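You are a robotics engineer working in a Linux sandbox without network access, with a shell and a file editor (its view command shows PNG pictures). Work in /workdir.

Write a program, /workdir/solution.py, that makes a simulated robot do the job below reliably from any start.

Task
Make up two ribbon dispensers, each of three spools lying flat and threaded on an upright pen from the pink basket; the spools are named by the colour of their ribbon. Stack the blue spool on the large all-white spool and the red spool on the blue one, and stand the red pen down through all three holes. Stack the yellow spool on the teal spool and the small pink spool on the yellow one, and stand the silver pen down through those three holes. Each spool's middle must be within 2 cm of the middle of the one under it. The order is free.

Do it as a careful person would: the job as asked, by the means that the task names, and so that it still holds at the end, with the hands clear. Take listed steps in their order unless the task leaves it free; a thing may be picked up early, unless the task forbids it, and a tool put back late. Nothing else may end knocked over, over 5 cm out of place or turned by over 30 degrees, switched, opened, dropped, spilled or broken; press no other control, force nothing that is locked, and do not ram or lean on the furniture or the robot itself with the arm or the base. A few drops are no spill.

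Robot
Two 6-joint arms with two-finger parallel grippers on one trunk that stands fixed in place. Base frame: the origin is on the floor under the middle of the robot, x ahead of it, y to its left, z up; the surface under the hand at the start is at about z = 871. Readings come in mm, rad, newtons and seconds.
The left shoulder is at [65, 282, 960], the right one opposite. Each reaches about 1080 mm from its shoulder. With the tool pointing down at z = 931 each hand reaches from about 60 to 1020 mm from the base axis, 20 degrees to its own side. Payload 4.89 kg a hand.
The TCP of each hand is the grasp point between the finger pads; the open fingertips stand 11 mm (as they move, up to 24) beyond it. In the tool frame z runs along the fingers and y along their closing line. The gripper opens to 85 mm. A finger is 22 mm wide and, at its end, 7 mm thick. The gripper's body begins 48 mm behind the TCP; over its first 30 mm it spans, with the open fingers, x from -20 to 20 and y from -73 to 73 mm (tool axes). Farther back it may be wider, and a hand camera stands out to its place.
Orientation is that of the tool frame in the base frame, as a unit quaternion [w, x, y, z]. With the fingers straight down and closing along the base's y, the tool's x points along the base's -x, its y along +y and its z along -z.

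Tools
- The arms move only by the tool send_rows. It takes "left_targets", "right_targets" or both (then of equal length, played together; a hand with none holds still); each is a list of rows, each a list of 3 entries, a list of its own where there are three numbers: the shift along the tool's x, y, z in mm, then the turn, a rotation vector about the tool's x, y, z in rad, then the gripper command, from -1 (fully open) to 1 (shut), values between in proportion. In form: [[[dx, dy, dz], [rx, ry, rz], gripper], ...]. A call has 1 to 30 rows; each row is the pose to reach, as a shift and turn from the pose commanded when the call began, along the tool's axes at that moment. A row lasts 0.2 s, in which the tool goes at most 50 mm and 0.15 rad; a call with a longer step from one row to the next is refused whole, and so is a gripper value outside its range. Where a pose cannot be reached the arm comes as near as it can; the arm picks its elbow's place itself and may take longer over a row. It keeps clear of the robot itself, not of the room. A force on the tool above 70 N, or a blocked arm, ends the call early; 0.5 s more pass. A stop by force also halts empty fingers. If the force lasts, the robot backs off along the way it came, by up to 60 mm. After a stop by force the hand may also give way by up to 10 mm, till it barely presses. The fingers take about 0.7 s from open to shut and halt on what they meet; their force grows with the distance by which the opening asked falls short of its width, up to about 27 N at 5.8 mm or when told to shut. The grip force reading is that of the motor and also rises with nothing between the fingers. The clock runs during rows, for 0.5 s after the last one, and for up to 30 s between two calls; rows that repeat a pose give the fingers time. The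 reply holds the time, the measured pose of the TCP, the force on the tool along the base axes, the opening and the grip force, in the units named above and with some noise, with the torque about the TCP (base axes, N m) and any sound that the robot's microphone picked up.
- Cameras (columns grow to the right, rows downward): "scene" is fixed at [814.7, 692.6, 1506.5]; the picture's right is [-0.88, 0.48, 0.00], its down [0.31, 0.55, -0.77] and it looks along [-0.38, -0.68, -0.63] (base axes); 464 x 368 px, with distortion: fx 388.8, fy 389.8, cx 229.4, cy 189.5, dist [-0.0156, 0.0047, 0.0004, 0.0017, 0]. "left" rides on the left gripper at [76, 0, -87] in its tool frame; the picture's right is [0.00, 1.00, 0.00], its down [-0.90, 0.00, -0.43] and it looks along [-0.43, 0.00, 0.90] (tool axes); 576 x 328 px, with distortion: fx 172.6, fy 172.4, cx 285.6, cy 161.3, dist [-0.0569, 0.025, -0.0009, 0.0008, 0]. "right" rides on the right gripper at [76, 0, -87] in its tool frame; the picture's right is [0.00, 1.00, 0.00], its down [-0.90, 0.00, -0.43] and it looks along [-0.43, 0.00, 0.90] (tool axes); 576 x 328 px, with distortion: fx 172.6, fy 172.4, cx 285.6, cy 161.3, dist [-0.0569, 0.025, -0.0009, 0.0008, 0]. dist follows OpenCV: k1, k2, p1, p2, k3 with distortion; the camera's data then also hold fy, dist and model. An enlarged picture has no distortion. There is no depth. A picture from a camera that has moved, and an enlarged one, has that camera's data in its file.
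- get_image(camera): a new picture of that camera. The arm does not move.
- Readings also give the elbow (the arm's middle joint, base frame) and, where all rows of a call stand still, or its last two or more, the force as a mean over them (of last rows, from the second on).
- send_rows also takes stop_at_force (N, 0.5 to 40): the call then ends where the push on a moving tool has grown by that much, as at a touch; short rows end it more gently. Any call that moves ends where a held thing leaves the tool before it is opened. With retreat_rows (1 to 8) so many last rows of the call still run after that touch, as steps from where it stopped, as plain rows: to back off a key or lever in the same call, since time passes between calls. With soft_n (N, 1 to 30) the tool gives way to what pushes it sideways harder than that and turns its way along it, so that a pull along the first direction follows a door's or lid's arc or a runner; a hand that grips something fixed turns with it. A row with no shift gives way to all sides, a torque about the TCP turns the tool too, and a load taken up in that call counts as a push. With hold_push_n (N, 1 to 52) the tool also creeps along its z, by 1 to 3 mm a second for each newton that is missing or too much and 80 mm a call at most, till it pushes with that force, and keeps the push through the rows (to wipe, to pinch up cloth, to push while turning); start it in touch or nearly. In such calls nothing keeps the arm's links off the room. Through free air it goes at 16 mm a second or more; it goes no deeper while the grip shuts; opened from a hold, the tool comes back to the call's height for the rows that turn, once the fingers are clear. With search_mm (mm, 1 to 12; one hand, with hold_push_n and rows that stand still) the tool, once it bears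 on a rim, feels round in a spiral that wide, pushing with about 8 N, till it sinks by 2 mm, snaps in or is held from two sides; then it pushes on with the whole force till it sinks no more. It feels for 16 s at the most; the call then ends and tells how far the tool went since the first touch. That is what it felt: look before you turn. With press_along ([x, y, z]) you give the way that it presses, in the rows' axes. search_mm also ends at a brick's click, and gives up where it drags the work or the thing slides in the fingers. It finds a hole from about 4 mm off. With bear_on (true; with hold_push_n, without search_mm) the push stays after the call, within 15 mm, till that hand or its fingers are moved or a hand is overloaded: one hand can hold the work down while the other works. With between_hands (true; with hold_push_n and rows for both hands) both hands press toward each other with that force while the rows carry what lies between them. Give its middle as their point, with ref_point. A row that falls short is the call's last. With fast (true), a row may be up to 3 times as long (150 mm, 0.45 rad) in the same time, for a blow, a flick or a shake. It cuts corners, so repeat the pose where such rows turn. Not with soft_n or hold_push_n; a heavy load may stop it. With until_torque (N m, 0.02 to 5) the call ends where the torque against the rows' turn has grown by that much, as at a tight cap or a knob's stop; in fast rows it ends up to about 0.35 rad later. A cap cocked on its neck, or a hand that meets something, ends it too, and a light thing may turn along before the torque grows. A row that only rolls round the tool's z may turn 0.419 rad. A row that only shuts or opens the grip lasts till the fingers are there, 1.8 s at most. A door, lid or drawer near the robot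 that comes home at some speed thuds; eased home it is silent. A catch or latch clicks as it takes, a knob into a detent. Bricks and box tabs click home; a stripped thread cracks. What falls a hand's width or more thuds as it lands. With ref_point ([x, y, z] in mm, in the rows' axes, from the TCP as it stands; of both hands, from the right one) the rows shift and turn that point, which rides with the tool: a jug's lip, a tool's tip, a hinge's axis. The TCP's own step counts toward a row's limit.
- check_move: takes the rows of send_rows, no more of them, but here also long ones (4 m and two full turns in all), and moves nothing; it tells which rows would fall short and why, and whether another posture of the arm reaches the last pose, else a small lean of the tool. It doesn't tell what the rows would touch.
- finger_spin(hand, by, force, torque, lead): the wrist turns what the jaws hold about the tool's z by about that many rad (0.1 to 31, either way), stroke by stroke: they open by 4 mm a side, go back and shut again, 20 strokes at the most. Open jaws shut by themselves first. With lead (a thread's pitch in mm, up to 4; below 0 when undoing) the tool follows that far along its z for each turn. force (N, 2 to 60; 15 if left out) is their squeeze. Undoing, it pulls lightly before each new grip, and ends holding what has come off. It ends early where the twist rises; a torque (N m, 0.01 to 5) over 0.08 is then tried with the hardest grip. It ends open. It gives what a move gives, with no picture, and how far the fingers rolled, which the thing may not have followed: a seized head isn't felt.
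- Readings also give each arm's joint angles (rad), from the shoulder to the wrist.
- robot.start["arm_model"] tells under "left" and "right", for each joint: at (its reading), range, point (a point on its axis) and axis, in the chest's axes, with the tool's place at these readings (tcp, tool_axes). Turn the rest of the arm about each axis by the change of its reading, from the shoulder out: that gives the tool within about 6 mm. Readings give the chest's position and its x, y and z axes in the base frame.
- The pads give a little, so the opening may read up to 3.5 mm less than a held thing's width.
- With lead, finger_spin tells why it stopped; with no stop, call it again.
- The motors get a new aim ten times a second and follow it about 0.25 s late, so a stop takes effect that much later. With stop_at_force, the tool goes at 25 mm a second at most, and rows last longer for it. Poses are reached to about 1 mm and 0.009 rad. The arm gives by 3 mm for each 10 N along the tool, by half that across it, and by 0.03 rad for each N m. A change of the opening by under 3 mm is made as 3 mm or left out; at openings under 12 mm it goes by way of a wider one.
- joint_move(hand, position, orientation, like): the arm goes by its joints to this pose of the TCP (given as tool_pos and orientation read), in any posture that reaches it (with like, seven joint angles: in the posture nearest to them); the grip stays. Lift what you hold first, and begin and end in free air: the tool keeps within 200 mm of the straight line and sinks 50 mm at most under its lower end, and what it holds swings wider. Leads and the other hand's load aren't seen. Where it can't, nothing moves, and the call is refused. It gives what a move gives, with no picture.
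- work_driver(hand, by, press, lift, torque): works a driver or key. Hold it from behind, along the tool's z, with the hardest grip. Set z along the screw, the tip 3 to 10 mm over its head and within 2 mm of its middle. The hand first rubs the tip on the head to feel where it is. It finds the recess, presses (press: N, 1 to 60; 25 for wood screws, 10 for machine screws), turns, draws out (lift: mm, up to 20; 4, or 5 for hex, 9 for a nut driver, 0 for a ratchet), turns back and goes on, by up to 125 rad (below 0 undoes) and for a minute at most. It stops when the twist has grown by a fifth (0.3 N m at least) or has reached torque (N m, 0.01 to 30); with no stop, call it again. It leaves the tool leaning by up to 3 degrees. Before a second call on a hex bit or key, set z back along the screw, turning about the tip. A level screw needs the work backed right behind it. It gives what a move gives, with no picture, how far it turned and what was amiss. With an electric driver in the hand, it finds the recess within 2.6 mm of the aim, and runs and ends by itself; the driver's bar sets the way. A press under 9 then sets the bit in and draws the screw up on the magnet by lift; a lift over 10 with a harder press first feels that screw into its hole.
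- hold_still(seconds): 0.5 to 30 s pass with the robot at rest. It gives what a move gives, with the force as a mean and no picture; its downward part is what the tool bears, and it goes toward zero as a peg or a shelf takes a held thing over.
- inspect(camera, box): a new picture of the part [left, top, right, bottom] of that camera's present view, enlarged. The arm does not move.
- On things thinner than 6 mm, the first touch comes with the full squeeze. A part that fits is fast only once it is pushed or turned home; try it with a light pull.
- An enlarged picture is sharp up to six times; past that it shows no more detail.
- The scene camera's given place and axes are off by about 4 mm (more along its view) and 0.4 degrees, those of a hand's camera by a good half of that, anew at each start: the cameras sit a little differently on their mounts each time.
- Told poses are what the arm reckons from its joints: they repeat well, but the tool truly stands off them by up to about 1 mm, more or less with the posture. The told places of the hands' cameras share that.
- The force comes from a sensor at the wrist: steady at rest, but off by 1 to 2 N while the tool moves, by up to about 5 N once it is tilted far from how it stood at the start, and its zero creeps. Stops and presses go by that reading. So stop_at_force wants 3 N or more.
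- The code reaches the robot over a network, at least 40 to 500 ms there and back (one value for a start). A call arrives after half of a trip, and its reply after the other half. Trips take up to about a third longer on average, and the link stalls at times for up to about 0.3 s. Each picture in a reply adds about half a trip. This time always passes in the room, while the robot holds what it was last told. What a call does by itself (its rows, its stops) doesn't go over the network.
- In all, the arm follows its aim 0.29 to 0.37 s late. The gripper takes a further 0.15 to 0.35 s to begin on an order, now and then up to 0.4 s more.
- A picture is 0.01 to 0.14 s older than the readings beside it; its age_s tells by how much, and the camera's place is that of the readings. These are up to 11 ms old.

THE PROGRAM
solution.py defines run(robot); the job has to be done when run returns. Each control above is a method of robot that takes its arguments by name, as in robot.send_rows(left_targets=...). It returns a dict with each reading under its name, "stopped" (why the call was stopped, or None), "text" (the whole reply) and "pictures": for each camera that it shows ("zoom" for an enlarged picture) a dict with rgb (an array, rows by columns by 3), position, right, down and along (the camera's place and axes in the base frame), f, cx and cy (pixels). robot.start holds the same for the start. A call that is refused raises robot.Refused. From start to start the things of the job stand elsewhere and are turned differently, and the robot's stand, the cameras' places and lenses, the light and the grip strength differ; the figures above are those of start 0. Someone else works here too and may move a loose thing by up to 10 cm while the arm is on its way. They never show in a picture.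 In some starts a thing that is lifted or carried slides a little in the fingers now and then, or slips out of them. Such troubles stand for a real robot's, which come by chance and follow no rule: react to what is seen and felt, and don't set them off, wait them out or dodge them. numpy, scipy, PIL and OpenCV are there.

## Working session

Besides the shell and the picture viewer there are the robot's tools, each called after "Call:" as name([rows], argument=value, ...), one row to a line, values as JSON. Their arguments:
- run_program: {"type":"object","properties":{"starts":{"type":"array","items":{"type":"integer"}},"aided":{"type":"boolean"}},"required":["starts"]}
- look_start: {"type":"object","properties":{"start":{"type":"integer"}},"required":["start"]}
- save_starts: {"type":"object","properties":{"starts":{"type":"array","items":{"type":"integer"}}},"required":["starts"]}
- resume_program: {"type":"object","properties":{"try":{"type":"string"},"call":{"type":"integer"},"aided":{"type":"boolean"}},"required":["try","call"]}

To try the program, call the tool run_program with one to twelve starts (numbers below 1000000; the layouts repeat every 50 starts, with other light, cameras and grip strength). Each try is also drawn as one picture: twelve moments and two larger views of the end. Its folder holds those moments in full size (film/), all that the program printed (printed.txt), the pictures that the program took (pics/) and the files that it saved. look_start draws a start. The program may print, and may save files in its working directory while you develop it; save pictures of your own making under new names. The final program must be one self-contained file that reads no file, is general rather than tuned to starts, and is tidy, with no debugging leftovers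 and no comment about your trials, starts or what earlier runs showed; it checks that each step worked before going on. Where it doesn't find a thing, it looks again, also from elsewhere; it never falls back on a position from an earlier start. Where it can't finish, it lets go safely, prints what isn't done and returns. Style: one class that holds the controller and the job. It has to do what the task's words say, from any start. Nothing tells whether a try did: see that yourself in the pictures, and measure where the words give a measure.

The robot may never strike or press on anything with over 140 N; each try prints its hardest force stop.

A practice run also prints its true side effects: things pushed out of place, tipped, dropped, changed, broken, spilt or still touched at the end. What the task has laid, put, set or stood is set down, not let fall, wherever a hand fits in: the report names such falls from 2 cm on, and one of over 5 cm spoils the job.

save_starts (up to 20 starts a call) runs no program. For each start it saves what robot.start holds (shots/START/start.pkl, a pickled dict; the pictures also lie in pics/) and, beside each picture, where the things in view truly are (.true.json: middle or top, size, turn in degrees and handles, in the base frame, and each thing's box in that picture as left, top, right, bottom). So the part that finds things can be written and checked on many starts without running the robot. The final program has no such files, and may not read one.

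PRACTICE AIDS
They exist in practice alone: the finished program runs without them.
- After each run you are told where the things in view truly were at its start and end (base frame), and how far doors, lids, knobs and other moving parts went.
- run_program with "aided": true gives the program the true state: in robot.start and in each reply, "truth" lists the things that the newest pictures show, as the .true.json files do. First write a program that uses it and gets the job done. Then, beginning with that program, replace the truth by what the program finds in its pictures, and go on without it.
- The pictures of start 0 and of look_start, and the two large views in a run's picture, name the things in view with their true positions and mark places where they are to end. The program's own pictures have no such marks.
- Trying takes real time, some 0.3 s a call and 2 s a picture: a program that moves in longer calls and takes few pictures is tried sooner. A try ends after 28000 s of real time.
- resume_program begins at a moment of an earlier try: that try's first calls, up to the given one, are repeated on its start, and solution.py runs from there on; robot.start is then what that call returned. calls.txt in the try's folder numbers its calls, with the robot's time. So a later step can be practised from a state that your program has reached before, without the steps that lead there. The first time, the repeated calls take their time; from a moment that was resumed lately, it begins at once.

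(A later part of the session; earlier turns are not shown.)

```bash
cd /workdir; ls; ls dev; wc -l dev/main.py; sed -n 1,400p dev/main.py
```

```text
dev
pics
runs
shots
solution.py
start0
tmp
aided.py
base.py
clear.py
clear2.py
clear3.py
clear4.py
data.py
dbg.py
e1.py
e2.py
e3.py
geo.py
h1.py
h2.py
h3.py
h4.py
kin.py
lg.sh
main.py
main_v1.py
main_v2.py
main_v3.py
main_v4.py
mk.sh
off.py
opt1.py
opt2.py
opt3.py
opt4.py
opt5.py
pv.py
py
vis.py
1436 dev/main.py
"""Make up two ribbon dispensers: three stacked spools each, with a pen stood through them.

The left hand stacks the spools and threads the pens. The right hand leans each pen out of its
corner of the basket towards the left hand, and lends its camera for a side view of the held pen.
Lengths are in mm and angles in degrees; a pose is a TCP position with a rotation matrix.
"""
from itertools import permutations, product
from types import SimpleNamespace

import cv2
import numpy as np
from scipy.optimize import least_squares
from scipy.spatial.transform import Rotation

LEFT, RIGHT = 'left', 'right'
OTHER = {LEFT: RIGHT, RIGHT: LEFT}
X, Y, Z = np.eye(3)
TABLE = 871.0

# The things of the job: spools (diameter, height, colour of the face), pens (length), basket.
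SPOOLS = {'teal': (72, 45, 'white'), 'yellow': (62, 20, 'yellow'), 'pink': (48, 24, 'white'),
          'white': (76, 50, 'white'), 'blue': (84, 20, 'blue'), 'red': (84, 14, 'red')}
PENS = {'silver pen': 170, 'red pen': 150}
DISPENSERS = {'silver pen': ('teal', 'yellow', 'pink'), 'red pen': ('white', 'blue', 'red')}
BASES = [spools[0] for spools in DISPENSERS.values()]
PEN_RADIUS = 3.8
PEN_STUB = 24  # what stands out of the left hand's grip
BASKET_FLOOR, BASKET_WAIST, BASKET_RIM = TABLE + 3, TABLE + 31, TABLE + 57
BASKET_CELLS = np.array([[x, y, 0] for x in (-17.5, 17.5) for y in (-34, 0, 34)])

# What hems the basket in, as upright rounded boxes: x and y from the basket's middle, the height,
# the corner radius and the half sides between the corners.
BASKET_NEIGHBOURS = np.array([
    [143, 5, 125, 87, 0, 0], [143, 5, 142, 80, 0, 0], [143, 5, 187, 67, 0, 0],  # button jar
    [-50, -202, 94, 20, 120, 100], [-50, -230, 242, 20, 120, 100],              # pile of books
    [-45, -225, 340, 40, 35, 100],                                              # bag on the pile
    [-73, 10, 104, 15, 0, 0], [0, 0, 57, 10, 28, 43]])                          # glue stick, basket

# Colours as ranges of log(red / green) and log(green / blue), and a least log brightness.
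COLOURS = {'white': (-0.1, 0.26, -0.05, 0.42, 3.9), 'yellow': (-0.1, 0.42, 0.55, 2, 3.4),
           'red': (0.45, 2, -0.15, 0.48, 3.4), 'blue': (-0.6, 0, -0.8, -0.09, 3.4),
           'pink': (0.27, 0.6, -0.12, 0.22, 3.6),
           'basket': (0.15, 0.6, -0.05, 0.32, 3.4), 'red pen': (0.52, 2, -0.2, 0.45, 3.5),
           'silver pen': (-0.15, 0.2, -0.15, 0.3, 3.9)}

# The robot: where a hand's camera sits in the tool frame, and where the arms are mounted.
EYE = np.array([75.7, 0, -86.7])
EYE_AXES = np.array([[0, 1, 0], [-0.902, 0, -0.432], [-0.432, 0, 0.902]])
EYE_PITCH = 25.6
ARM_BASE = {LEFT: np.array([60, 420, 960.0]), RIGHT: np.array([60, -420, 960.0])}
REST = {LEFT: np.array([480, 400, 1180.0]), RIGHT: np.array([410, -285, 1230.0])}
LEFT_APPROACH = -50  # the heading on which the left hand comes to the basket

# A pinch is the right hand's yaw and tilt, and how far it keeps aside of a pen and behind it.
# These two suit a pen that leans on the jar and one that leans between the jar and the books.
SURE_PINCHES = ((-1, 0, 0, 7), (-104, 14, -19, 0))


def unit(v):
    return np.asarray(v, float) / np.linalg.norm(v)


def turn(axis, angle):
    return Rotation.from_rotvec(np.asarray(axis) * np.radians(angle)).as_matrix()


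def angle_between(a, b):
    return np.degrees(np.arctan2(np.linalg.norm(np.cross(a, b)), a @ b))


def swing(a, b):
    """The least rotation that takes direction a to direction b."""
    axis = np.cross(a, b)
    return turn(axis / (np.linalg.norm(axis) + 1e-12), angle_between(a, b))


def frame(a, b):
    """The right-handed axes whose first is a and whose second leans towards b."""
    third = unit(np.cross(a, b))
    return np.column_stack([a, np.cross(third, a), third])


def heading(v):
    return np.degrees(np.arctan2(v[1], v[0]))


def leaning(tilt, towards):
    """The upward direction that is tilted towards a heading."""
    return turn(Z, towards) @ turn(Y, tilt) @ Z


def down(yaw=0.0, tilt=0.0):
    """The tool pointing down and tilted towards the heading yaw, with its camera behind it."""
    return turn(Z, yaw) @ turn(Y, -tilt) @ np.diag([-1.0, 1, -1])


def apart(a, b):
    """The level distance between points."""
    return np.linalg.norm((np.asarray(a) - b)[..., :2], axis=-1)


def at_height(p, z):
    return np.array([p[0], p[1], z])


def lattice(half_x, half_y, step):
    """A grid of points round the origin in the plane z = 0."""
    x, y = np.meshgrid(*(np.arange(-int(half / step), int(half / step) + 1) * float(step)
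                         for half in (half_x, half_y)))
    return np.dstack([x, y, 0 * x])


def square(half, step):
    return lattice(half, half, step)


def fingertip(width):
    """How far the fingertips stand beyond the TCP at an opening."""
    return np.sqrt(57.15 ** 2 - (width / 2 - 5.7) ** 2) - 32.4


def hand_outline(width):
    """Points on the fingers, the camera and the gripper's body, in the tool frame."""
    half, tip = width / 2, fingertip(width)
    profile = np.array([[11, half, tip], [11, half + 7, tip], [10, half + 14, tip - 6],
                        [10, half + 15, tip - 22], [19, half + 35, tip - 41], [19, 74, -70],
                        [39, 30, -102], [39, 30, -200]])
    edge = np.vstack([np.linspace(a, b, 6) for a, b in zip(profile, profile[1:])])
    boxes = [[x, y, -84] for x in (-53, 65, 82, 100) for y in (-16, 0, 16)]
    return np.vstack([edge * [x, y, 1] for x in (-1, 0, 1) for y in (-1, 1)] + [boxes])


def arm_shape(hand, p, R):
    """The arm's stretch (815 mm at most) at a pose, and points along its wrist and forearm."""
    side = 1 if hand == RIGHT else -1
    wrist = p - 242 * R[:, 2] - ARM_BASE[hand]
    plane = heading(wrist) - side * np.degrees(np.arcsin(134 / np.hypot(*wrist[:2])))
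    inward = side * turn(Z, plane) @ Y
    knuckle = wrist + side * 100 * unit(np.cross(inward, R[:, 2]))
    forearm = knuckle - 127 * inward
    stretch = np.linalg.norm(forearm)
    bend = np.degrees(np.arccos(min(1, stretch / 817)))
    elbow = turn(side * inward, -bend) @ forearm * 425 / stretch
    joints = [wrist, knuckle, forearm, (forearm + elbow) / 2]
    points = np.vstack([np.linspace(a, b, 7) for a, b in zip(joints, joints[1:])])
    return stretch, points + ARM_BASE[hand]


def wrist_roll(hand, p, R):
    """How far the last joint is turned from the middle of its range (175 at most)."""
    return heading(turn(Z, -90 - heading(p - ARM_BASE[hand])) @ R[:, 1])


def reach_left(hand, p, R):
    """How much farther the arm could stretch at a pose; far below zero if the wrist is wound up."""
    return 816 - arm_shape(hand, p, R)[0] if abs(wrist_roll(hand, p, R)) < 140 else -100


def within_reach(hand, p, R):
    """The pose, drawn in towards the arm's base if the arm can't stretch so far."""
    while arm_shape(hand, p, R)[0] > 795:
        p = p + 5 * unit(at_height(ARM_BASE[hand] - p, 0))
    return p, R


def carrying(hold, tip, up, pointing):
    """The pose that gives a held pen a place and a direction, with the fingers pointing as nearly
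    as they can along pointing. A hold is the pen's tip and direction in the tool frame."""
    R = frame(up, pointing) @ frame(hold[1], Z).T
    return tip - R @ hold[0], R


def upright(hold, yaw, tip):
    return carrying(hold, tip, Z, leaning(90, yaw))


def corner_hold(angle, along):
    """The hold on a lying pen: at an angle to the fingers, so far from its tip, and with their
    lowest corner just under it."""
    up = -turn(Y, angle) @ Z
    return [-11, 0, fingertip(9)] - 7 * frame(up, Z)[:, 1] - along * up, up


def coloured(pixels, name):
    a0, a1, b0, b1, least = COLOURS[name]
    a, b = pixels[..., 0] - pixels[..., 1], pixels[..., 1] - pixels[..., 2]
    return (a > a0) & (a < a1) & (b > b0) & (b < b1) & (pixels.max(-1) > least)


def edge_tensor(image):
    """The colour gradient as its two double-angle components and its energy."""
    gx, gy = cv2.Sobel(image, -1, 1, 0) / 8, cv2.Sobel(image, -1, 0, 1) / 8
    xx, yy = (gx * gx).sum(-1), (gy * gy).sum(-1)
    return xx - yy, 2 * (gx * gy).sum(-1), xx + yy


def correlate(image, kernel):
    return cv2.filter2D(image.astype(np.float32), -1, kernel.astype(np.float32),
                        borderType=cv2.BORDER_CONSTANT)


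def peak(scores, grid):
    """The highest score, and its point of the grid."""
    return scores.max(), grid[np.unravel_index(scores.argmax(), scores.shape)]


def project(view, points):
    q = (points - view.origin) @ view.axes.T
    depth = np.maximum(q[..., 2], 1e-3)
    x, y = q[..., 0] / depth, q[..., 1] / depth
    if view.distortion is not None:
        k1, k2, p1, p2 = view.distortion[:4]
        r = x * x + y * y
        k = 1 + k1 * r + k2 * r * r
        x, y = (x * k + 2 * p1 * x * y + p2 * (r + 2 * x * x),
                y * k + 2 * p2 * x * y + p1 * (r + 2 * y * y))
    return np.clip(np.stack([x, y], -1) * view.focal + view.middle, -9999, 9999)


def sample(view, points):
    """The log colours at a 2-D array of points, and which of them lie in the picture."""
    uv = project(view, points).astype(np.float32)
    inside = ((uv > 1) & (uv < np.array(view.image.shape[1::-1]) - 2)).all(-1)
    return cv2.remap(view.image, uv, None, cv2.INTER_LINEAR,
                     borderMode=cv2.BORDER_REPLICATE), inside


class DispenserMaker:
    """The controller of the two arms, their cameras and the job."""

    def __init__(self, robot):
        self.robot = robot
        self.reading = robot.start
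        self.lens = robot.start['pictures']
        self.aim = {hand: self.pose(hand) for hand in ARM_BASE}
        self.opening = {hand: 85.0 for hand in ARM_BASE}
        self.mount = {hand: np.zeros(6) for hand in ARM_BASE}  # each camera's shift and turn
        self.top = {}        # spool -> the middle of its upper face
        self.normal = {}     # spool -> the normal of that face
        self.places = []     # where the spools lay at first: bare table once they are gone
        self.basket = None   # its middle and its heading
        self.standing = {}   # pen -> its foot, once it stands in its stack
        self.fallen = {}     # pen -> where it left the hand
        self.bad_grasps = []

    # ---------------------------------------------------------------- moving

    def pose(self, hand):
        w, x, y, z = self.reading[hand + '_orientation']
        return (np.array(self.reading[hand + '_tool_pos'], float),
                Rotation.from_quat([x, y, z, w]).as_matrix())

    def send(self, hand, poses, **limits):
        p0, R0 = self.aim[hand]
        command = float(np.clip(1 - self.opening[hand] / 42.5, -1, 1))
        rows = [[(R0.T @ (p - p0)).tolist(), Rotation.from_matrix(R0.T @ R).as_rotvec().tolist(),
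                 command] for p, R in poses]
        self.reading = self.robot.send_rows(**{hand + '_targets': rows}, **limits)

    def move(self, hand, *poses, pace=40, touch=None):
        """Go through the poses, at pace mm a row; say whether the last one was reached."""
        p0, R0 = self.aim[hand]
        path = []
        for p, R in poses:
            twist = Rotation.from_matrix(R0.T @ R).as_rotvec()
            yaws = [heading(q - ARM_BASE[hand]) + wrist_roll(hand, q, Q)
                    for q, Q in ((p0, R0), (p, R))]
            if abs(yaws[1] - yaws[0]) > 180:  # the wrist has to go the long way round
                twist -= 2 * np.pi * unit(twist)
            rows = 1 + int(max(np.linalg.norm(p - p0) / pace,
                               np.linalg.norm(twist) / min(0.14, pace / 200)))
            path += [(p0 + (p - p0) * part, R0 @ Rotation.from_rotvec(twist * part).as_matrix())
                     for part in np.arange(1, rows + 1) / rows]
            p0, R0 = p, R
        limits = {'stop_at_force': touch} if touch else {}
        if not touch:
            path += path[-1:] * 2
        for first in range(0, len(path), 30):
            part = path[first:first + 30]
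            self.send(hand, part, **limits)
            (p, R), (goal, goal_R) = self.pose(hand), part[-1]
            if self.reading['stopped'] or np.linalg.norm(p - goal) > 8:
                self.aim[hand] = p, R
                return False
            half_way = (Rotation.from_matrix(goal_R.T @ R) ** 0.5).as_matrix()
            self.aim[hand] = (p + goal) / 2, goal_R @ half_way
        return True

    def must_move(self, hand, *poses, **options):
        if not self.move(hand, *poses, **options):
            raise RuntimeError(f'the {hand} hand was held up on its way')

    def shift(self, hand, by, **options):
        p, R = self.aim[hand]
        return self.move(hand, (p + by, R), **options)

    def back_out(self, hand, by):
        self.shift(hand, -by * self.aim[hand][1][:, 2], pace=15)

    def feel_in(self, hand, p, R, way, play=6):
        """Go the last 30 mm to a pose along way; a touch within play of it counts as arrival."""
        if self.move(hand, (p - 30 * way, R), (p, R), touch=5):
            return True
        short = (p - self.aim[hand][0]) @ way
        self.shift(hand, -way)
        return short < play

    def rise(self, hand):
        """Lift the hand clear of everything that stands among the spools."""
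        tops = [top[2] for top in self.top.values()]
        tops += [TABLE + PENS[pen] for pen in self.standing]
        p, R = self.aim[hand]
        lowest = (hand_outline(self.opening[hand]) @ R[2]).min() + p[2]
        short = max(tops, default=TABLE + 100) + 50 - lowest
        if short > 3:
            self.move(hand, (p + min(short, 20) * Z, R), within_reach(hand, p + short * Z, R))

    def rest(self, hand):
        if np.linalg.norm(self.aim[hand][0] - REST[hand]) > 20:
            self.rise(hand)
            self.must_move(hand, (REST[hand], down()))

    def grip(self, hand, opening):
        self.opening[hand] = opening
        self.send(hand, [self.aim[hand]])
        return self.width(hand)

    def put_down(self, hand):
        """Lower whatever the shut hand holds till it touches, and let go."""
        if self.width(hand) > 4:
            self.shift(hand, (TABLE - self.aim[hand][0][2]) * Z, touch=4)
        self.grip(hand, min(self.width(hand) + 16, 85))

    def width(self, hand):
        return self.reading[hand + '_grip_width']

    def holds(self, hand, width):
        """Whether the shut fingers have a thing of about this width between them."""
        return self.opening[hand] == 0 and 0.9 * width - 3 < self.width(hand) < width + 3

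    def clearance(self, hand, p, R, width, beside=None):
        """The room between the arm and the things it knows, but for the stack beside it."""
        things = [[*foot[:2], PENS[pen], 15, 0, 0] for pen, foot in self.standing.items()]
        for name, top in self.top.items():
            radius = SPOOLS[name][0] / 2
            if beside is None or apart(top, beside) > 20:
                height = top[2] - TABLE + radius * np.hypot(*self.normal[name][:2])
                things.append([*top[:2], height, radius, 0, 0])
        if self.basket:
            things.extend(BASKET_NEIGHBOURS + [*self.basket[0][:2], 0, 0, 0, 0])
        things = np.reshape(things, (-1, 1, 6))
        room = min(25, reach_left(hand, p, R))
        for points, thick in ((hand_outline(width) @ R.T + p, 0), (arm_shape(hand, p, R)[1], 45)):
            level = np.maximum(abs(points[:, :2] - things[..., :2]) - things[..., 4:], 0)
            gaps = np.maximum(np.linalg.norm(level, axis=-1) - things[..., 3],
                              points[:, 2] - TABLE - things[..., 2])
            room = (gaps - thick).min(initial=room)
        return room

    def carry_height(self, a, b, radius):
        """The least height for the underside of a load that is carried from a to b."""
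        way = np.linspace(a, b, 40)
        height = TABLE + 35
        things = [(foot + PENS[pen] * Z, 15) for pen, foot in self.standing.items()]
        things += [(top, SPOOLS[name][0] / 2) for name, top in self.top.items()]
        for top, size in things:
            gap = apart(way, top).min() - size - radius
            if gap < 75:
                height = max(height, top[2] + (12 if gap < 25 else -15))
        return height

    # ---------------------------------------------------------------- seeing

    def look(self, hand, at=None, half=None):
        """A view from the hand's camera; with at, enlarged on half mm to each side of it."""
        if at is None:
            picture = self.robot.get_image(camera=hand)['pictures'][hand]
        else:
            p, R = self.pose(hand)
            lens = self.lens[hand]
            x, y, depth = EYE_AXES @ (R.T @ (at - p) - EYE)
            middle = np.array([lens['cx'], lens['cy']]) + lens['f'] * np.array([x, y]) / depth
            size = np.array(lens['rgb'].shape[1::-1])
            reach = lens['f'] * half / abs(depth)
            box = np.r_[np.clip(middle - reach, 0, size - 30), np.clip(middle + reach, 30, size)]
            picture = self.robot.inspect(camera=hand, box=box.astype(int).tolist())
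            picture = picture['pictures']['zoom']
        axes = np.array([picture['right'], picture['down'], picture['along']], float)
        return SimpleNamespace(
            hand=hand, image=np.log(picture['rgb'].astype(np.float32) + 8), pen_maps={},
            origin=picture['position'] + self.mount[hand][:3] @ axes,
            axes=Rotation.from_rotvec(self.mount[hand][3:]).as_matrix() @ axes,
            focal=np.array([picture['f'], picture.get('fy') or picture['f']]),
            middle=np.array([picture['cx'], picture['cy']]) - 0.5, distortion=picture.get('dist'))

    def look_from(self, hand, at, towards, elevation, distance, half=None):
        """Go to where the camera sees a point from a direction, above the fingers, and look."""
        R = down(towards, 100 - elevation - EYE_PITCH)
        p = at + distance * leaning(90 - elevation, towards + 180) - R @ EYE
        self.rise(hand)
```

```bash
cd /workdir; sed -n 400,900p dev/main.py
```

```text
        self.rise(hand)
        self.must_move(hand, within_reach(hand, p, R))
        return self.look(hand, at if half else None, half)

    @staticmethod
    def face_scores(view, name, grid, step):
        """For each point of a plane grid, how much it looks like the middle of the spool's face."""
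        diameter, _, colour = SPOOLS[name]
        pixels, inside = sample(view, grid)
        cos2, sin2, energy = edge_tensor(cv2.GaussianBlur(pixels, (0, 0), 0.8))
        x, y, _ = square(diameter / 2 + 3 * step, step).transpose(2, 0, 1)
        r = np.hypot(x, y) + 1e-6

        def circle(radius, faint):
            ring = np.exp(-1.5 * ((r - radius) / step) ** 2)
            ring, weight = ring / ring.sum() / r ** 2, inside / (energy + faint ** 2)
            return np.clip(correlate(cos2 * weight, ring * (x * x - y * y))
                           + correlate(sin2 * weight, ring * 2 * x * y), 0, 1)

        band = (r > 0.15 * diameter + 2.5 * step) & (r < diameter / 2 - 2 * step)
        plain = inside & coloured(pixels, colour) & (energy < 0.04 ** 2)
        scores = (correlate(plain, band / band.sum()) * circle(0.15 * diameter, 0.05)
                  * (0.3 + 0.7 * circle(diameter / 2, 0.012)))
        if colour == 'white':
            hole = r < 0.15 * diameter - 0.7 * step
            darker = correlate(pixels.max(-1), band / band.sum() - hole / hole.sum())
            scores *= np.clip(darker / 0.6, 0, 1)
        return scores

    @staticmethod
    def circle_edges(view, middle, normal, radius, window, least):
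        """The rays to the strongest colour step near a circle, on each of 60 radii."""
        outward = np.array([leaning(90, a) for a in range(0, 360, 6)]) @ swing(Z, normal).T
        pixel = max(np.linalg.norm(middle - view.origin) / view.focal[0], 0.25)
        count = int(3 * window / pixel) + 5
        offsets = np.arange(-count, count + 1) * pixel / 3
        spokes = middle + outward[:, None] * (radius + offsets)[:, None]
        sideways = 0.7 * pixel * np.cross(outward, normal)[:, None]
        samples = [sample(view, spokes + k * sideways) for k in (-1, 0, 1)]
        colours = cv2.GaussianBlur(np.exp(sum(s[0] for s in samples) / 3), (9, 1), 1.5)
        steps = (colours[:, 6:] - colours[:, :-6]) / colours.mean(1, keepdims=True)
        steps = np.linalg.norm(steps, axis=-1)
        before, here, after, offsets = steps[:, :-2], steps[:, 1:-1], steps[:, 2:], offsets[4:-4]
        peaks = here * ((here >= before) & (here > after))
        best = (np.minimum(peaks, 0.4 + 0.1 * peaks) * np.exp(-(offsets / window) ** 2)).argmax(1)
        spoke = np.flatnonzero(samples[1][1].all(1) & (peaks[np.arange(60), best] > least))
        a, b, c = (v[spoke, best[spoke]] for v in (before, here, after))
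        radii = radius + offsets[best[spoke]] + (a - c) / (a - 2 * b + c) * pixel / 6
        return middle + outward[spoke] * radii[:, None] - view.origin

    def fit_face(self, view, name, middle, normal, tilt_free):
        """Fit the hole and the rim: the face's middle, its normal and the share of edge found."""
        radii = np.array([0.148, 0.496]) * SPOOLS[name][0]
        plane = swing(Z, normal)
        stiffness = np.array([0.01, 0.01, 0.01] + [0.03 if tilt_free else 100] * 2 + [0.5])

        def face(x):
            return middle + plane @ x[:3], plane @ unit([x[3] / 57, x[4] / 57, 1])

        def misses(x, rays):
            c, n = face(x)
            hits = [view.origin + r * ((c - view.origin) @ n / (r @ n))[:, None] for r in rays]
            return np.concatenate([np.linalg.norm(hit - c, axis=1) - radius
                                   for hit, radius in zip(hits, radii + [x[5], 0])])

        x = np.zeros(6)
        for window in (3, 2, 1.5, 1):
            rays = [self.circle_edges(view, *face(x), radius, window, least)
                    for radius, least in zip(radii, (0.12, 0.035))]
            x = least_squares(lambda x: np.r_[misses(x, rays), x * stiffness], x,
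                              loss='cauchy', f_scale=0.3, max_nfev=30).x
        allowed = max(0.5, 0.5 * np.linalg.norm(middle - view.origin) / view.focal[0])
        return (*face(x), (np.abs(misses(x, rays)) < allowed).sum() / 120)

    def spot(self, view, name, near, reach, normal=Z, tilt_free=False, depth=9):
        """The middle and normal of a spool's face within reach of near, in that plane; or None."""
        step = 1.0 if reach < 30 else 1.5
        grid = square(reach + SPOOLS[name][0] / 2 + 5, step) @ swing(Z, normal).T + near
        scores = self.face_scores(view, name, grid, step)
        scores[np.linalg.norm(grid - near, axis=-1) > reach] = 0
        for _ in range(3):
            if scores.max() < 0.2:
                break
            guess = peak(scores, grid)[1]
            middle, facing, share = self.fit_face(view, name, guess, normal, tilt_free)
            if share > 0.62 and abs((middle - near) @ normal) < depth:
                return middle, facing
            scores[np.linalg.norm(grid - guess, axis=-1) < 20] = 0
        return None

    def slanted_faces(self, view, name, near, reach, step):
        """The scores, middles and normals of the best matches with a face that slants any way."""
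        sight = unit(near - view.origin)
        half = reach + SPOOLS[name][0] / 2
        matches = []
        for slant, height in product((0, 25, 38, 48, 56), (25, 45)):
            for towards in np.linspace(0, 360, slant // 2 + 1, endpoint=False):
                axes = swing(Z, -sight) @ turn(Z, towards) @ turn(Y, slant)
                grid = lattice(half / np.cos(np.radians(slant)), half, step) @ axes.T
                grid += at_height(near, TABLE + height) - sight * grid[..., 2:] / sight[2]
                matches.append((*peak(self.face_scores(view, name, grid, step), grid), axes[:, 2]))
        return sorted(matches, key=lambda match: -match[0])[:6]

    def spot_on_rim(self, views, name, near):
        """The middle and normal of the face of a spool that stands on its rim, or None. All views
        show its ribbon as a strip at the height of its top."""
        diameter, height, _ = SPOOLS[name]
        x, y, _ = square(diameter / 2, 1.5).transpose(2, 0, 1)
        bands = [(abs(x) < 0.35 * diameter) & (abs(y - offset) < half) for offset, half in
                 ((0, height / 2 - 2), (height / 2 + 7, 3), (-height / 2 - 7, 3))]
        matches = []
        for yaw in range(0, 180, 4):
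            grid = square(220, 1.5) @ turn(Z, yaw).T + at_height(near, TABLE + 0.87 * diameter)
            shown = np.mean([coloured(pixels, name) | ~inside
                             for pixels, inside in (sample(view, grid) for view in views)], 0)
            strip, one, other = (correlate(shown ** 3, band / band.sum()) for band in bands)
            scores = (strip - np.maximum(one, other)) * (apart(grid, near) < 190)
            matches.append((*peak(scores, grid), turn(Z, yaw) @ Y))
        score, place, normal = max(matches, key=lambda match: match[0])
        nearest = min((top for other, top in self.top.items() if other != name),
                      key=lambda top: apart(top, place), default=near)
        if score < 0.5 or apart(nearest, place) < 38:
            return None
        normal *= np.sign(normal @ (place - nearest))  # it has tipped off the nearest spool
        return at_height(place, TABLE + diameter / 2) + height / 2 * normal, normal

    def note_spool(self, view, name, middle, normal):
        """Keep a sighting; a level spool's height is that of what it lies on."""
        if angle_between(normal, Z) < 3:
            normal = Z
            levels = [TABLE] + [top[2] for other, top in self.top.items()
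                                if other != name and apart(top, middle) < SPOOLS[other][0] / 2 + 8]
            level = min(levels, key=lambda z: abs(z + SPOOLS[name][1] - middle[2]))
            height = level + SPOOLS[name][1]
            if abs(height - middle[2]) < 9:
                ray = middle - view.origin
                middle = view.origin + ray * (height - view.origin[2]) / ray[2]
        old = self.top.get(name)
        if old is not None and abs(old[2] - middle[2]) < 3 and apart(old, middle) > 40:
            for other, top in self.top.items():
                if apart(top, old) < 20 and top[2] < old[2] - 5:
                    self.top[other] = top + middle - old
        self.top[name], self.normal[name] = middle, normal

    def track(self, view, name, reach, tilt_free=False):
        """Look for a spool about where it was, and keep what is seen."""
        found = self.spot(view, name, self.top[name], reach, self.normal[name], tilt_free)
        if found:
            self.note_spool(view, name, *found)
        return bool(found)

    def covering(self, name):
        """The spools that lie on this one."""
        top = self.top[name]
        return [other for other, above in self.top.items() if other not in BASES
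                and apart(above, top) < SPOOLS[name][0] / 2 + 10 and above[2] > top[2] + 5]

    def find_level(self, view, name, near, reach):
        """Look for a spool on the table and on the other spools, and then closely at it."""
        options = [(near, reach)] + [(top + SPOOLS[name][1] * Z, 60)
                                     for other, top in self.top.items() if other != name]
        for place, reach in options:
            found = self.spot(view, name, place, reach)
            if found:
                return self.spot(self.look(LEFT, found[0], 70), name, found[0], 12,
                                 tilt_free=True, depth=15)
        return None

    def find_slanted(self, view, name, near):
        """Look for a spool that leans or lies on something else, and then closely at it."""
        score, place, _ = self.slanted_faces(view, name, near, 150, 2)[0]
        if score < 0.2:
            return None
        view = self.look(LEFT, place, 70)
        *face, share = max((self.fit_face(view, name, middle, normal, True) for _, middle, normal
                            in self.slanted_faces(view, name, place, 10, 1.5)),
                           key=lambda fit: fit[2])
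        return face if share > 0.7 else None

    def locate(self, name, near):
        """Look for a spool from one place after another."""
        near = at_height(near, TABLE + SPOOLS[name][1])
        views = []
        for towards, elevation, distance in ((0, 80, 250), (-80, 70, 300), (80, 70, 300),
                                             (-30, 55, 380), (40, 75, 420)):
            views.append(self.look_from(LEFT, near, towards, elevation, distance))
            found = self.find_level(views[-1], name, near, 0.8 * distance)
            if not found and name not in BASES:
                found = self.find_slanted(views[-1], name, near)
            if found:
                break
        if not found and name not in BASES:
            found = self.spot_on_rim(views, name, near)
        if not found:
            raise RuntimeError(f'the {name} spool was not found')
        self.note_spool(views[-1], name, *found)

    def survey(self):
        """Find the spools, and learn from them how the two cameras sit on their mounts."""
        self.rest(RIGHT)
        middle = np.array([700, 200, TABLE + 20])
        view = self.look_from(LEFT, middle, 0, 68, 380)
        for name, (_, height, _) in SPOOLS.items():
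            found = self.spot(view, name, at_height(middle, TABLE + height), 340, depth=12)
            if found:
                self.top[name], self.normal[name] = at_height(found[0], TABLE + height), Z
        for name in SPOOLS:
                self.locate(name, middle)
        middle = np.mean(list(self.top.values()), 0)
        views = [self.look_from(LEFT, middle, *way, 310, 175)
                 for way in ((-80, 75), (0, 55), (80, 75))]
        self.rest(LEFT)
        middle = (2 * middle + min(self.top.values(), key=lambda top: top[1])) / 3
        views += [self.look_from(RIGHT, middle, *way, 300, 160)
                  for way in ((-15, 60), (40, 45), (95, 60))]
        self.rest(RIGHT)
        self.calibrate(views)
        self.places = [at_height(top, TABLE) for top in self.top.values()]

    def calibrate(self, views):
        """Adjust both mounts and the spools' places till all sightings agree."""
        names = list(self.top)
        tops = np.array([self.top[name] for name in names])
        sightings = []
        for view in views:
            for index, name in enumerate(names):
                found = self.spot(view, name, tops[index], 15, depth=12)
                if found:
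                    sightings.append((view, index, view.axes @ (found[0] - view.origin)))
        spread = np.array([2.5] * 3 + [0.0045] * 3)

        def unpack(x):
            return ({LEFT: x[:6] * spread, RIGHT: x[6:12] * spread},
                    tops + np.c_[x[12:].reshape(-1, 2), np.zeros(len(tops))])

        def misses(x):
            mounts, places = unpack(x)
            turns = {hand: Rotation.from_rotvec(m[3:]).as_matrix() for hand, m in mounts.items()}
            out = [x[:12], x[12:] / 30]
            for view, index, seen in sightings:
                expected = view.axes @ (places[index] - view.origin) - mounts[view.hand][:3]
                miss = turns[view.hand] @ expected - seen
                miss = 2 * miss - 1.8 * unit(seen) * (miss @ unit(seen))  # range counts for little
                out.append(miss / (1 + miss @ miss / 9) ** 0.4)
            return np.concatenate(out)

        self.mount, places = unpack(least_squares(misses, np.zeros(12 + 2 * len(tops))).x)
        self.top = dict(zip(names, places))

    @staticmethod
    def spot_basket(view, near, reach):
        """The score, middle and heading of the best match with the basket's grid of walls."""
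        grid = square(reach + 70, 1.5) + at_height(near, BASKET_RIM - 2)
        pixels, inside = sample(view, grid)
        light = pixels.mean(-1)
        ridges = np.clip(10 * (light - cv2.GaussianBlur(light, (0, 0), 3)), -1, 1) * inside
        pink = coloured(pixels, 'basket') & inside
        matches = []
        for yaw in range(-90, 90, 3):
            x, y, _ = np.abs(square(66, 1.5) @ turn(Z, yaw)).transpose(2, 0, 1)
            box = (x < 35) & (y < 50)
            walls = np.exp(-(np.min([x, abs(y - 17), abs(x - 36), abs(y - 51)], 0) / 1.8) ** 2)
            walls = (walls - walls[box].mean()) * box
            scores = (correlate(ridges, walls / np.abs(walls).sum())
                      * correlate(pink, box / box.sum()) ** 2)
            matches.append((*peak(scores, grid), yaw))
        return max(matches, key=lambda match: match[0])

    @staticmethod
    def bar_profiles(view, pen, a, b, blur, count, radius=PEN_RADIUS):
        """How much a pen shows at count points of each line a-b, and how long each line looks."""
        if pen not in view.pen_maps:
            image = cv2.GaussianBlur(view.image, (0, 0), 0.9)
            cos2, sin2, energy = edge_tensor(2 * image - image.mean(-1, keepdims=True))
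            weight = 1 / (energy + 0.07 ** 2)
            view.pen_maps[pen] = np.dstack([cos2 * weight, sin2 * weight,
                                            coloured(view.image, pen)]).astype(np.float32)
        scale = [view.focal[0] / np.maximum((end - view.origin) @ view.axes[2], 20)[:, None, None]
                 for end in (a, b)]
        maps = cv2.GaussianBlur(view.pen_maps[pen], (0, 0), blur * np.median(scale))
        start, end = project(view, a)[:, None], project(view, b)[:, None]
        length = np.linalg.norm(end - start, axis=-1, keepdims=True) + 1e-6
        across = (end - start)[..., ::-1] * [1, -1] / length
        part = np.linspace(0, 1, count)[:, None]
        part = part / scale[1] / (part / scale[1] + (1 - part) / scale[0])
        line = (start + (end - start) * part).astype(np.float32)
        side = (across * radius * (scale[0] + (scale[1] - scale[0]) * part)).astype(np.float32)

        def read(uv):
            return np.concatenate([cv2.remap(maps, uv[i:i + 30000], None, cv2.INTER_LINEAR)
                                   for i in range(0, len(uv), 30000)])

        cos2, sin2 = across[..., 0] ** 2 - across[..., 1] ** 2, 2 * across.prod(-1)
        one, other = (np.maximum(0, m[..., 0] * cos2 + m[..., 1] * sin2)
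                      for m in (read(line + side), read(line - side)))
        colour = (read(line + 0.4 * side)[..., 2] + read(line - 0.4 * side)[..., 2]) / 2
        return (colour * (np.minimum(one, other) / 2 + (one + other) / 4),
                (length / radius / (scale[0] + scale[1]))[:, 0, 0])

    def bar_scores(self, views, pen, a, b, blur=0.4, count=24):
        """How well each line a-b shows a pen in all the views; end-on views count for little."""
        total = weights = 0
        for view in views:
            profiles, slender = self.bar_profiles(view, pen, a, b, blur, count)
            weight = np.clip(slender / 6, 0.1, 1)
            total, weights = total + weight * np.log(profiles.mean(1) + 0.02), weights + weight
        return np.exp(total / weights)

    def best_bar(self, views, pen, a, b):
        """Refine the best few of the lines a-b; give the winner's score and ends."""
        scores = self.bar_scores(views, pen, a, b, 1.0, 10)
        ends = []
        for _ in range(10):
            best = scores.argmax()
            ends.append([a[best], b[best]])
            scores[(np.linalg.norm(a - a[best], axis=1) < 5)
                   & (np.linalg.norm(b - b[best], axis=1) < 7)] = 0
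        ends = np.array(ends)
        along = np.array([unit(end - start) for start, end in ends])[:, None, None]
        random = np.random.default_rng(0)
        for spread, blur in ((2, 0.8), (1.2, 0.6), (0.8, 0.4), (0.5, 0.4), (0.3, 0.4), (0.15, 0.4)):
            jitter = random.normal(0, spread, (len(ends), 200, 2, 3))
            jitter[:, 0] = 0
            lines = ends[:, None] + jitter - along * (jitter * along).sum(-1, keepdims=True)
            scores = self.bar_scores(views, pen, lines[:, :, 0].reshape(-1, 3),
                                     lines[:, :, 1].reshape(-1, 3), blur).reshape(len(ends), -1)
            ends = lines[np.arange(len(ends)), scores.argmax(1)]
        return (scores.max(), *ends[scores.max(1).argmax()])

    def bar_near(self, views, pen, a, b, play_a, play_b):
        """The best line whose ends lie within so much of a and b."""
        across = swing(Z, unit(b - a)).T
        starts = (square(play_a, 2.5) @ across).reshape(-1, 1, 3) + a
        ends = (square(play_b, 2.5) @ across).reshape(1, -1, 3) + b
        return self.best_bar(views, pen, (starts + 0 * ends).reshape(-1, 3),
                             (ends + 0 * starts).reshape(-1, 3))

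    def sideways_error(self, hand, pen, a, b):
        """How far the pen a-b lies off along the hand's closing line; None if it isn't seen."""
        view = self.look(hand, (a + b) / 2, 60)
        shifts = np.arange(-8, 8.1, 0.25)[:, None] * self.aim[hand][1][:, 1]
        scores = self.bar_scores([view], pen, a + shifts, b + shifts, 0.6)
        return shifts[scores.argmax()] if scores.max() > 0.25 else None

    # ---------------------------------------------------------------- spools

    def lies_on(self, name, base, play=3.0):
        gap = self.top[name] - self.top[base]
        return (np.hypot(*gap[:2]) < play and abs(gap[2] - SPOOLS[name][1]) < 4
                and angle_between(self.normal[name], Z) < 4)

    def stacked(self, spools):
        return all(self.lies_on(upper, lower, 10) for lower, upper in zip(spools, spools[1:]))

    @staticmethod
    def spool_grasp(name, top, normal, yaw, tilt):
        """The pose that holds a spool by its sides, the fingertips just above its underside."""
        diameter, height, _ = SPOOLS[name]
        R = swing(Z, normal) @ down(yaw, tilt)
        depth = min(height - 2.5, 16) - 11 * np.sin(np.radians(abs(tilt)))
        return top - depth * normal - fingertip(diameter) * R[:, 2], R

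    def best_yaw(self, name, top, normal, tilt, prefer):
        """The room that the hand has at a spool at its best yaw, and that yaw."""
        width = min(SPOOLS[name][0] + 16, 92)
        options = []
        for yaw in range(-110, 101, 10):
            p, R = self.spool_grasp(name, top, normal, yaw, tilt)
            room = min(self.clearance(LEFT, p + rise * Z, R, width, top) for rise in (0, 60))
            room = min(room, 10 * ((hand_outline(width) @ R[2]).min() + p[2] - TABLE - 1))
            room -= sum(15 for place, bad in self.bad_grasps
                        if apart(place, top) < 15 and abs((yaw - bad + 90) % 180 - 90) < 25)
            options.append((min(room, 14) - 0.02 * abs(yaw - prefer), yaw))
        return max(options)

    def plan_transfer(self, name, goal):
        """The tool's tilt, and its yaws at the spool and at the goal for its face."""
        plans = []
        leans = angle_between(self.normal[name], Z) > 15
        for tilt in (0, 14, 28, -14, -28) if leans else (0, 14, 28):
            room, yaw = self.best_yaw(name, self.top[name], self.normal[name], tilt, -10)
            room_there, yaw_there = self.best_yaw(name, goal, Z, tilt, yaw)
            plans.append((min(room, room_there) - 0.3 * abs(tilt), tilt, yaw, yaw_there))
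        room, *plan = max(plans)
        if room < -20:
            raise RuntimeError(f'the {name} spool or its place is out of reach')
        return plan

    def pick_spool(self, name, goal):
        """Take hold of a spool; give the yaw for its goal, or None if it isn't held."""
        diameter, height, _ = SPOOLS[name]
        before = dict(self.top)
        tilt, yaw, goal_yaw = self.plan_transfer(name, goal)
        normal = self.normal[name]
        p, R = self.spool_grasp(name, self.top[name], normal, yaw, tilt)
        self.rise(LEFT)
        self.opening[LEFT] = min(diameter + 16, 85)
        ceiling = max(self.aim[LEFT][0][2], p[2] + 90)
        over = at_height(p, min(ceiling, 1030 + 90 * bool(self.standing)))
        self.must_move(LEFT, within_reach(LEFT, over, R))
        view = self.look(LEFT)
        for other in SPOOLS:
            if not self.covering(other):
                self.track(view, other, 125)
        if max(apart(before[other], self.top[other]) for other in SPOOLS) > 6:
            return None
        if not self.move(LEFT, (p + 45 * normal, R), touch=8):
            return None
        if not self.track(self.look(LEFT, self.top[name], 60), name, 12, tilt_free=True):
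            self.locate(name, self.top[name])
            return None
        top, normal = self.top[name], self.normal[name]
        p, R = self.spool_grasp(name, top, normal, yaw, tilt)
        if diameter < 80:
            way = [(p + 22 * normal, R), (p, R)]
        else:
            way = self.hook_in(p, R, top, normal)
        if not (self.move(LEFT, way[0], touch=8) and self.move(LEFT, *way[1:], pace=6, touch=5)):
            self.bad_grasps.append((top, yaw))
            self.shift(LEFT, 40 * normal, pace=15)
            return None
        self.grip(LEFT, 0)
        if not self.holds(LEFT, diameter):
            self.bad_grasps.append((top, yaw))
            self.let_go(name)
            return None
        return goal_yaw

    @staticmethod
    def hook_in(p, R, top, normal):
        """The way onto a spool as wide as the opening: one finger first, which nudges the spool
        along till the other one has room."""
        side = R[:, 1]
        finger = np.array([0, 42.6, fingertip(85)])
        rolled = R @ turn(X, 8)
        corner = p + R @ finger - 11 * abs(R[:, 0] @ normal) * normal
        raised = ((top - corner) @ normal - 10) * normal
        tip = p + R @ finger + raised + 2.6 * side
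        return [(tip + 16 * normal - rolled @ finger, rolled), (tip - rolled @ finger, rolled),
                (tip - 4 * side - rolled @ finger, rolled), (p + raised - 2.8 * side, R),
                (p - 2.8 * side, R)]

    def let_go(self, name):
        self.grip(LEFT, min(SPOOLS[name][0] + 16, 85))
        self.shift(LEFT, 50 * Z, pace=12)

    def put_spool(self, name, base, goal, yaw):
        """Carry the held spool to its goal, which follows base if there is one, and set it down.
        Say whether it got there."""
        diameter, height, _ = SPOOLS[name]
        source = self.top.pop(name)
        p, R = self.aim[LEFT]
        face = R.T @ (source - p - R[:, 1] * ((source - p) @ R[:, 1]))
        facing = R.T @ self.normal[name]
        sag = diameter / 2 * np.hypot(*self.normal[name][:2])
        wanted = down(yaw, np.degrees(np.arctan2(-facing[0], -facing[2])))

        def pose_for(top):
            level = swing(wanted @ facing, Z) @ wanted
            return top - level @ face, level

        try:
            sides = [goal - (diameter / 2 + 45) * turn(Z, a) @ unit(at_height(wanted[:, 0], 0))
                     for a in (0, -45, 45, -90, 90)]
            pause = min(sides, key=lambda side: apart(side, source) + 1000 * (
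                reach_left(LEFT, *pose_for(side + 40 * Z)) < 12))
            high = height + max(self.carry_height(source, pause, diameter / 2),
                                self.carry_height(pause, goal, diameter / 2))
            if not self.move(LEFT, (p + max(high + sag - source[2], 5) * Z, R),
                             pose_for(at_height(pause, high)), pace=25):
                return False
            p, R = self.pose(LEFT)
            view = self.look(LEFT, (p + R @ face + goal) / 2, 115)
            held = self.spot(view, name, p + R @ face, 12, R @ facing, tilt_free=True, depth=14)
            if held:
                face, facing = R.T @ (held[0] - p), R.T @ held[1]
            if base:
                if not (self.track(view, base, 12) or self.track(self.look(LEFT), base, 130)):
                    return False
                if apart(self.top[base], goal) > 15:
                    return False
                goal = self.top[base] + height * Z
            if not self.move(LEFT, pose_for(at_height(goal, high)), pace=20):
                return False
            if not self.move(LEFT, pose_for(goal + 6 * Z), pace=10, touch=5):
                return False
            return self.set_down(-12) and self.holds(LEFT, diameter)
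        finally:
            p, R = self.aim[LEFT]
            self.top[name], self.normal[name] = p + R @ face, R @ facing

    def set_down(self, by):
        """Lower the left hand by up to so much; say whether its load came to rest."""
        return not self.shift(LEFT, by * Z, touch=4)

    def transfer(self, name, base):
        """Move a spool onto another one or else onto a bare place, and see where it has ended."""
        diameter, height, _ = SPOOLS[name]
        goal = (self.top[base] if base else self.bare_place(name)) + height * Z
        yaw = self.pick_spool(name, goal)
```

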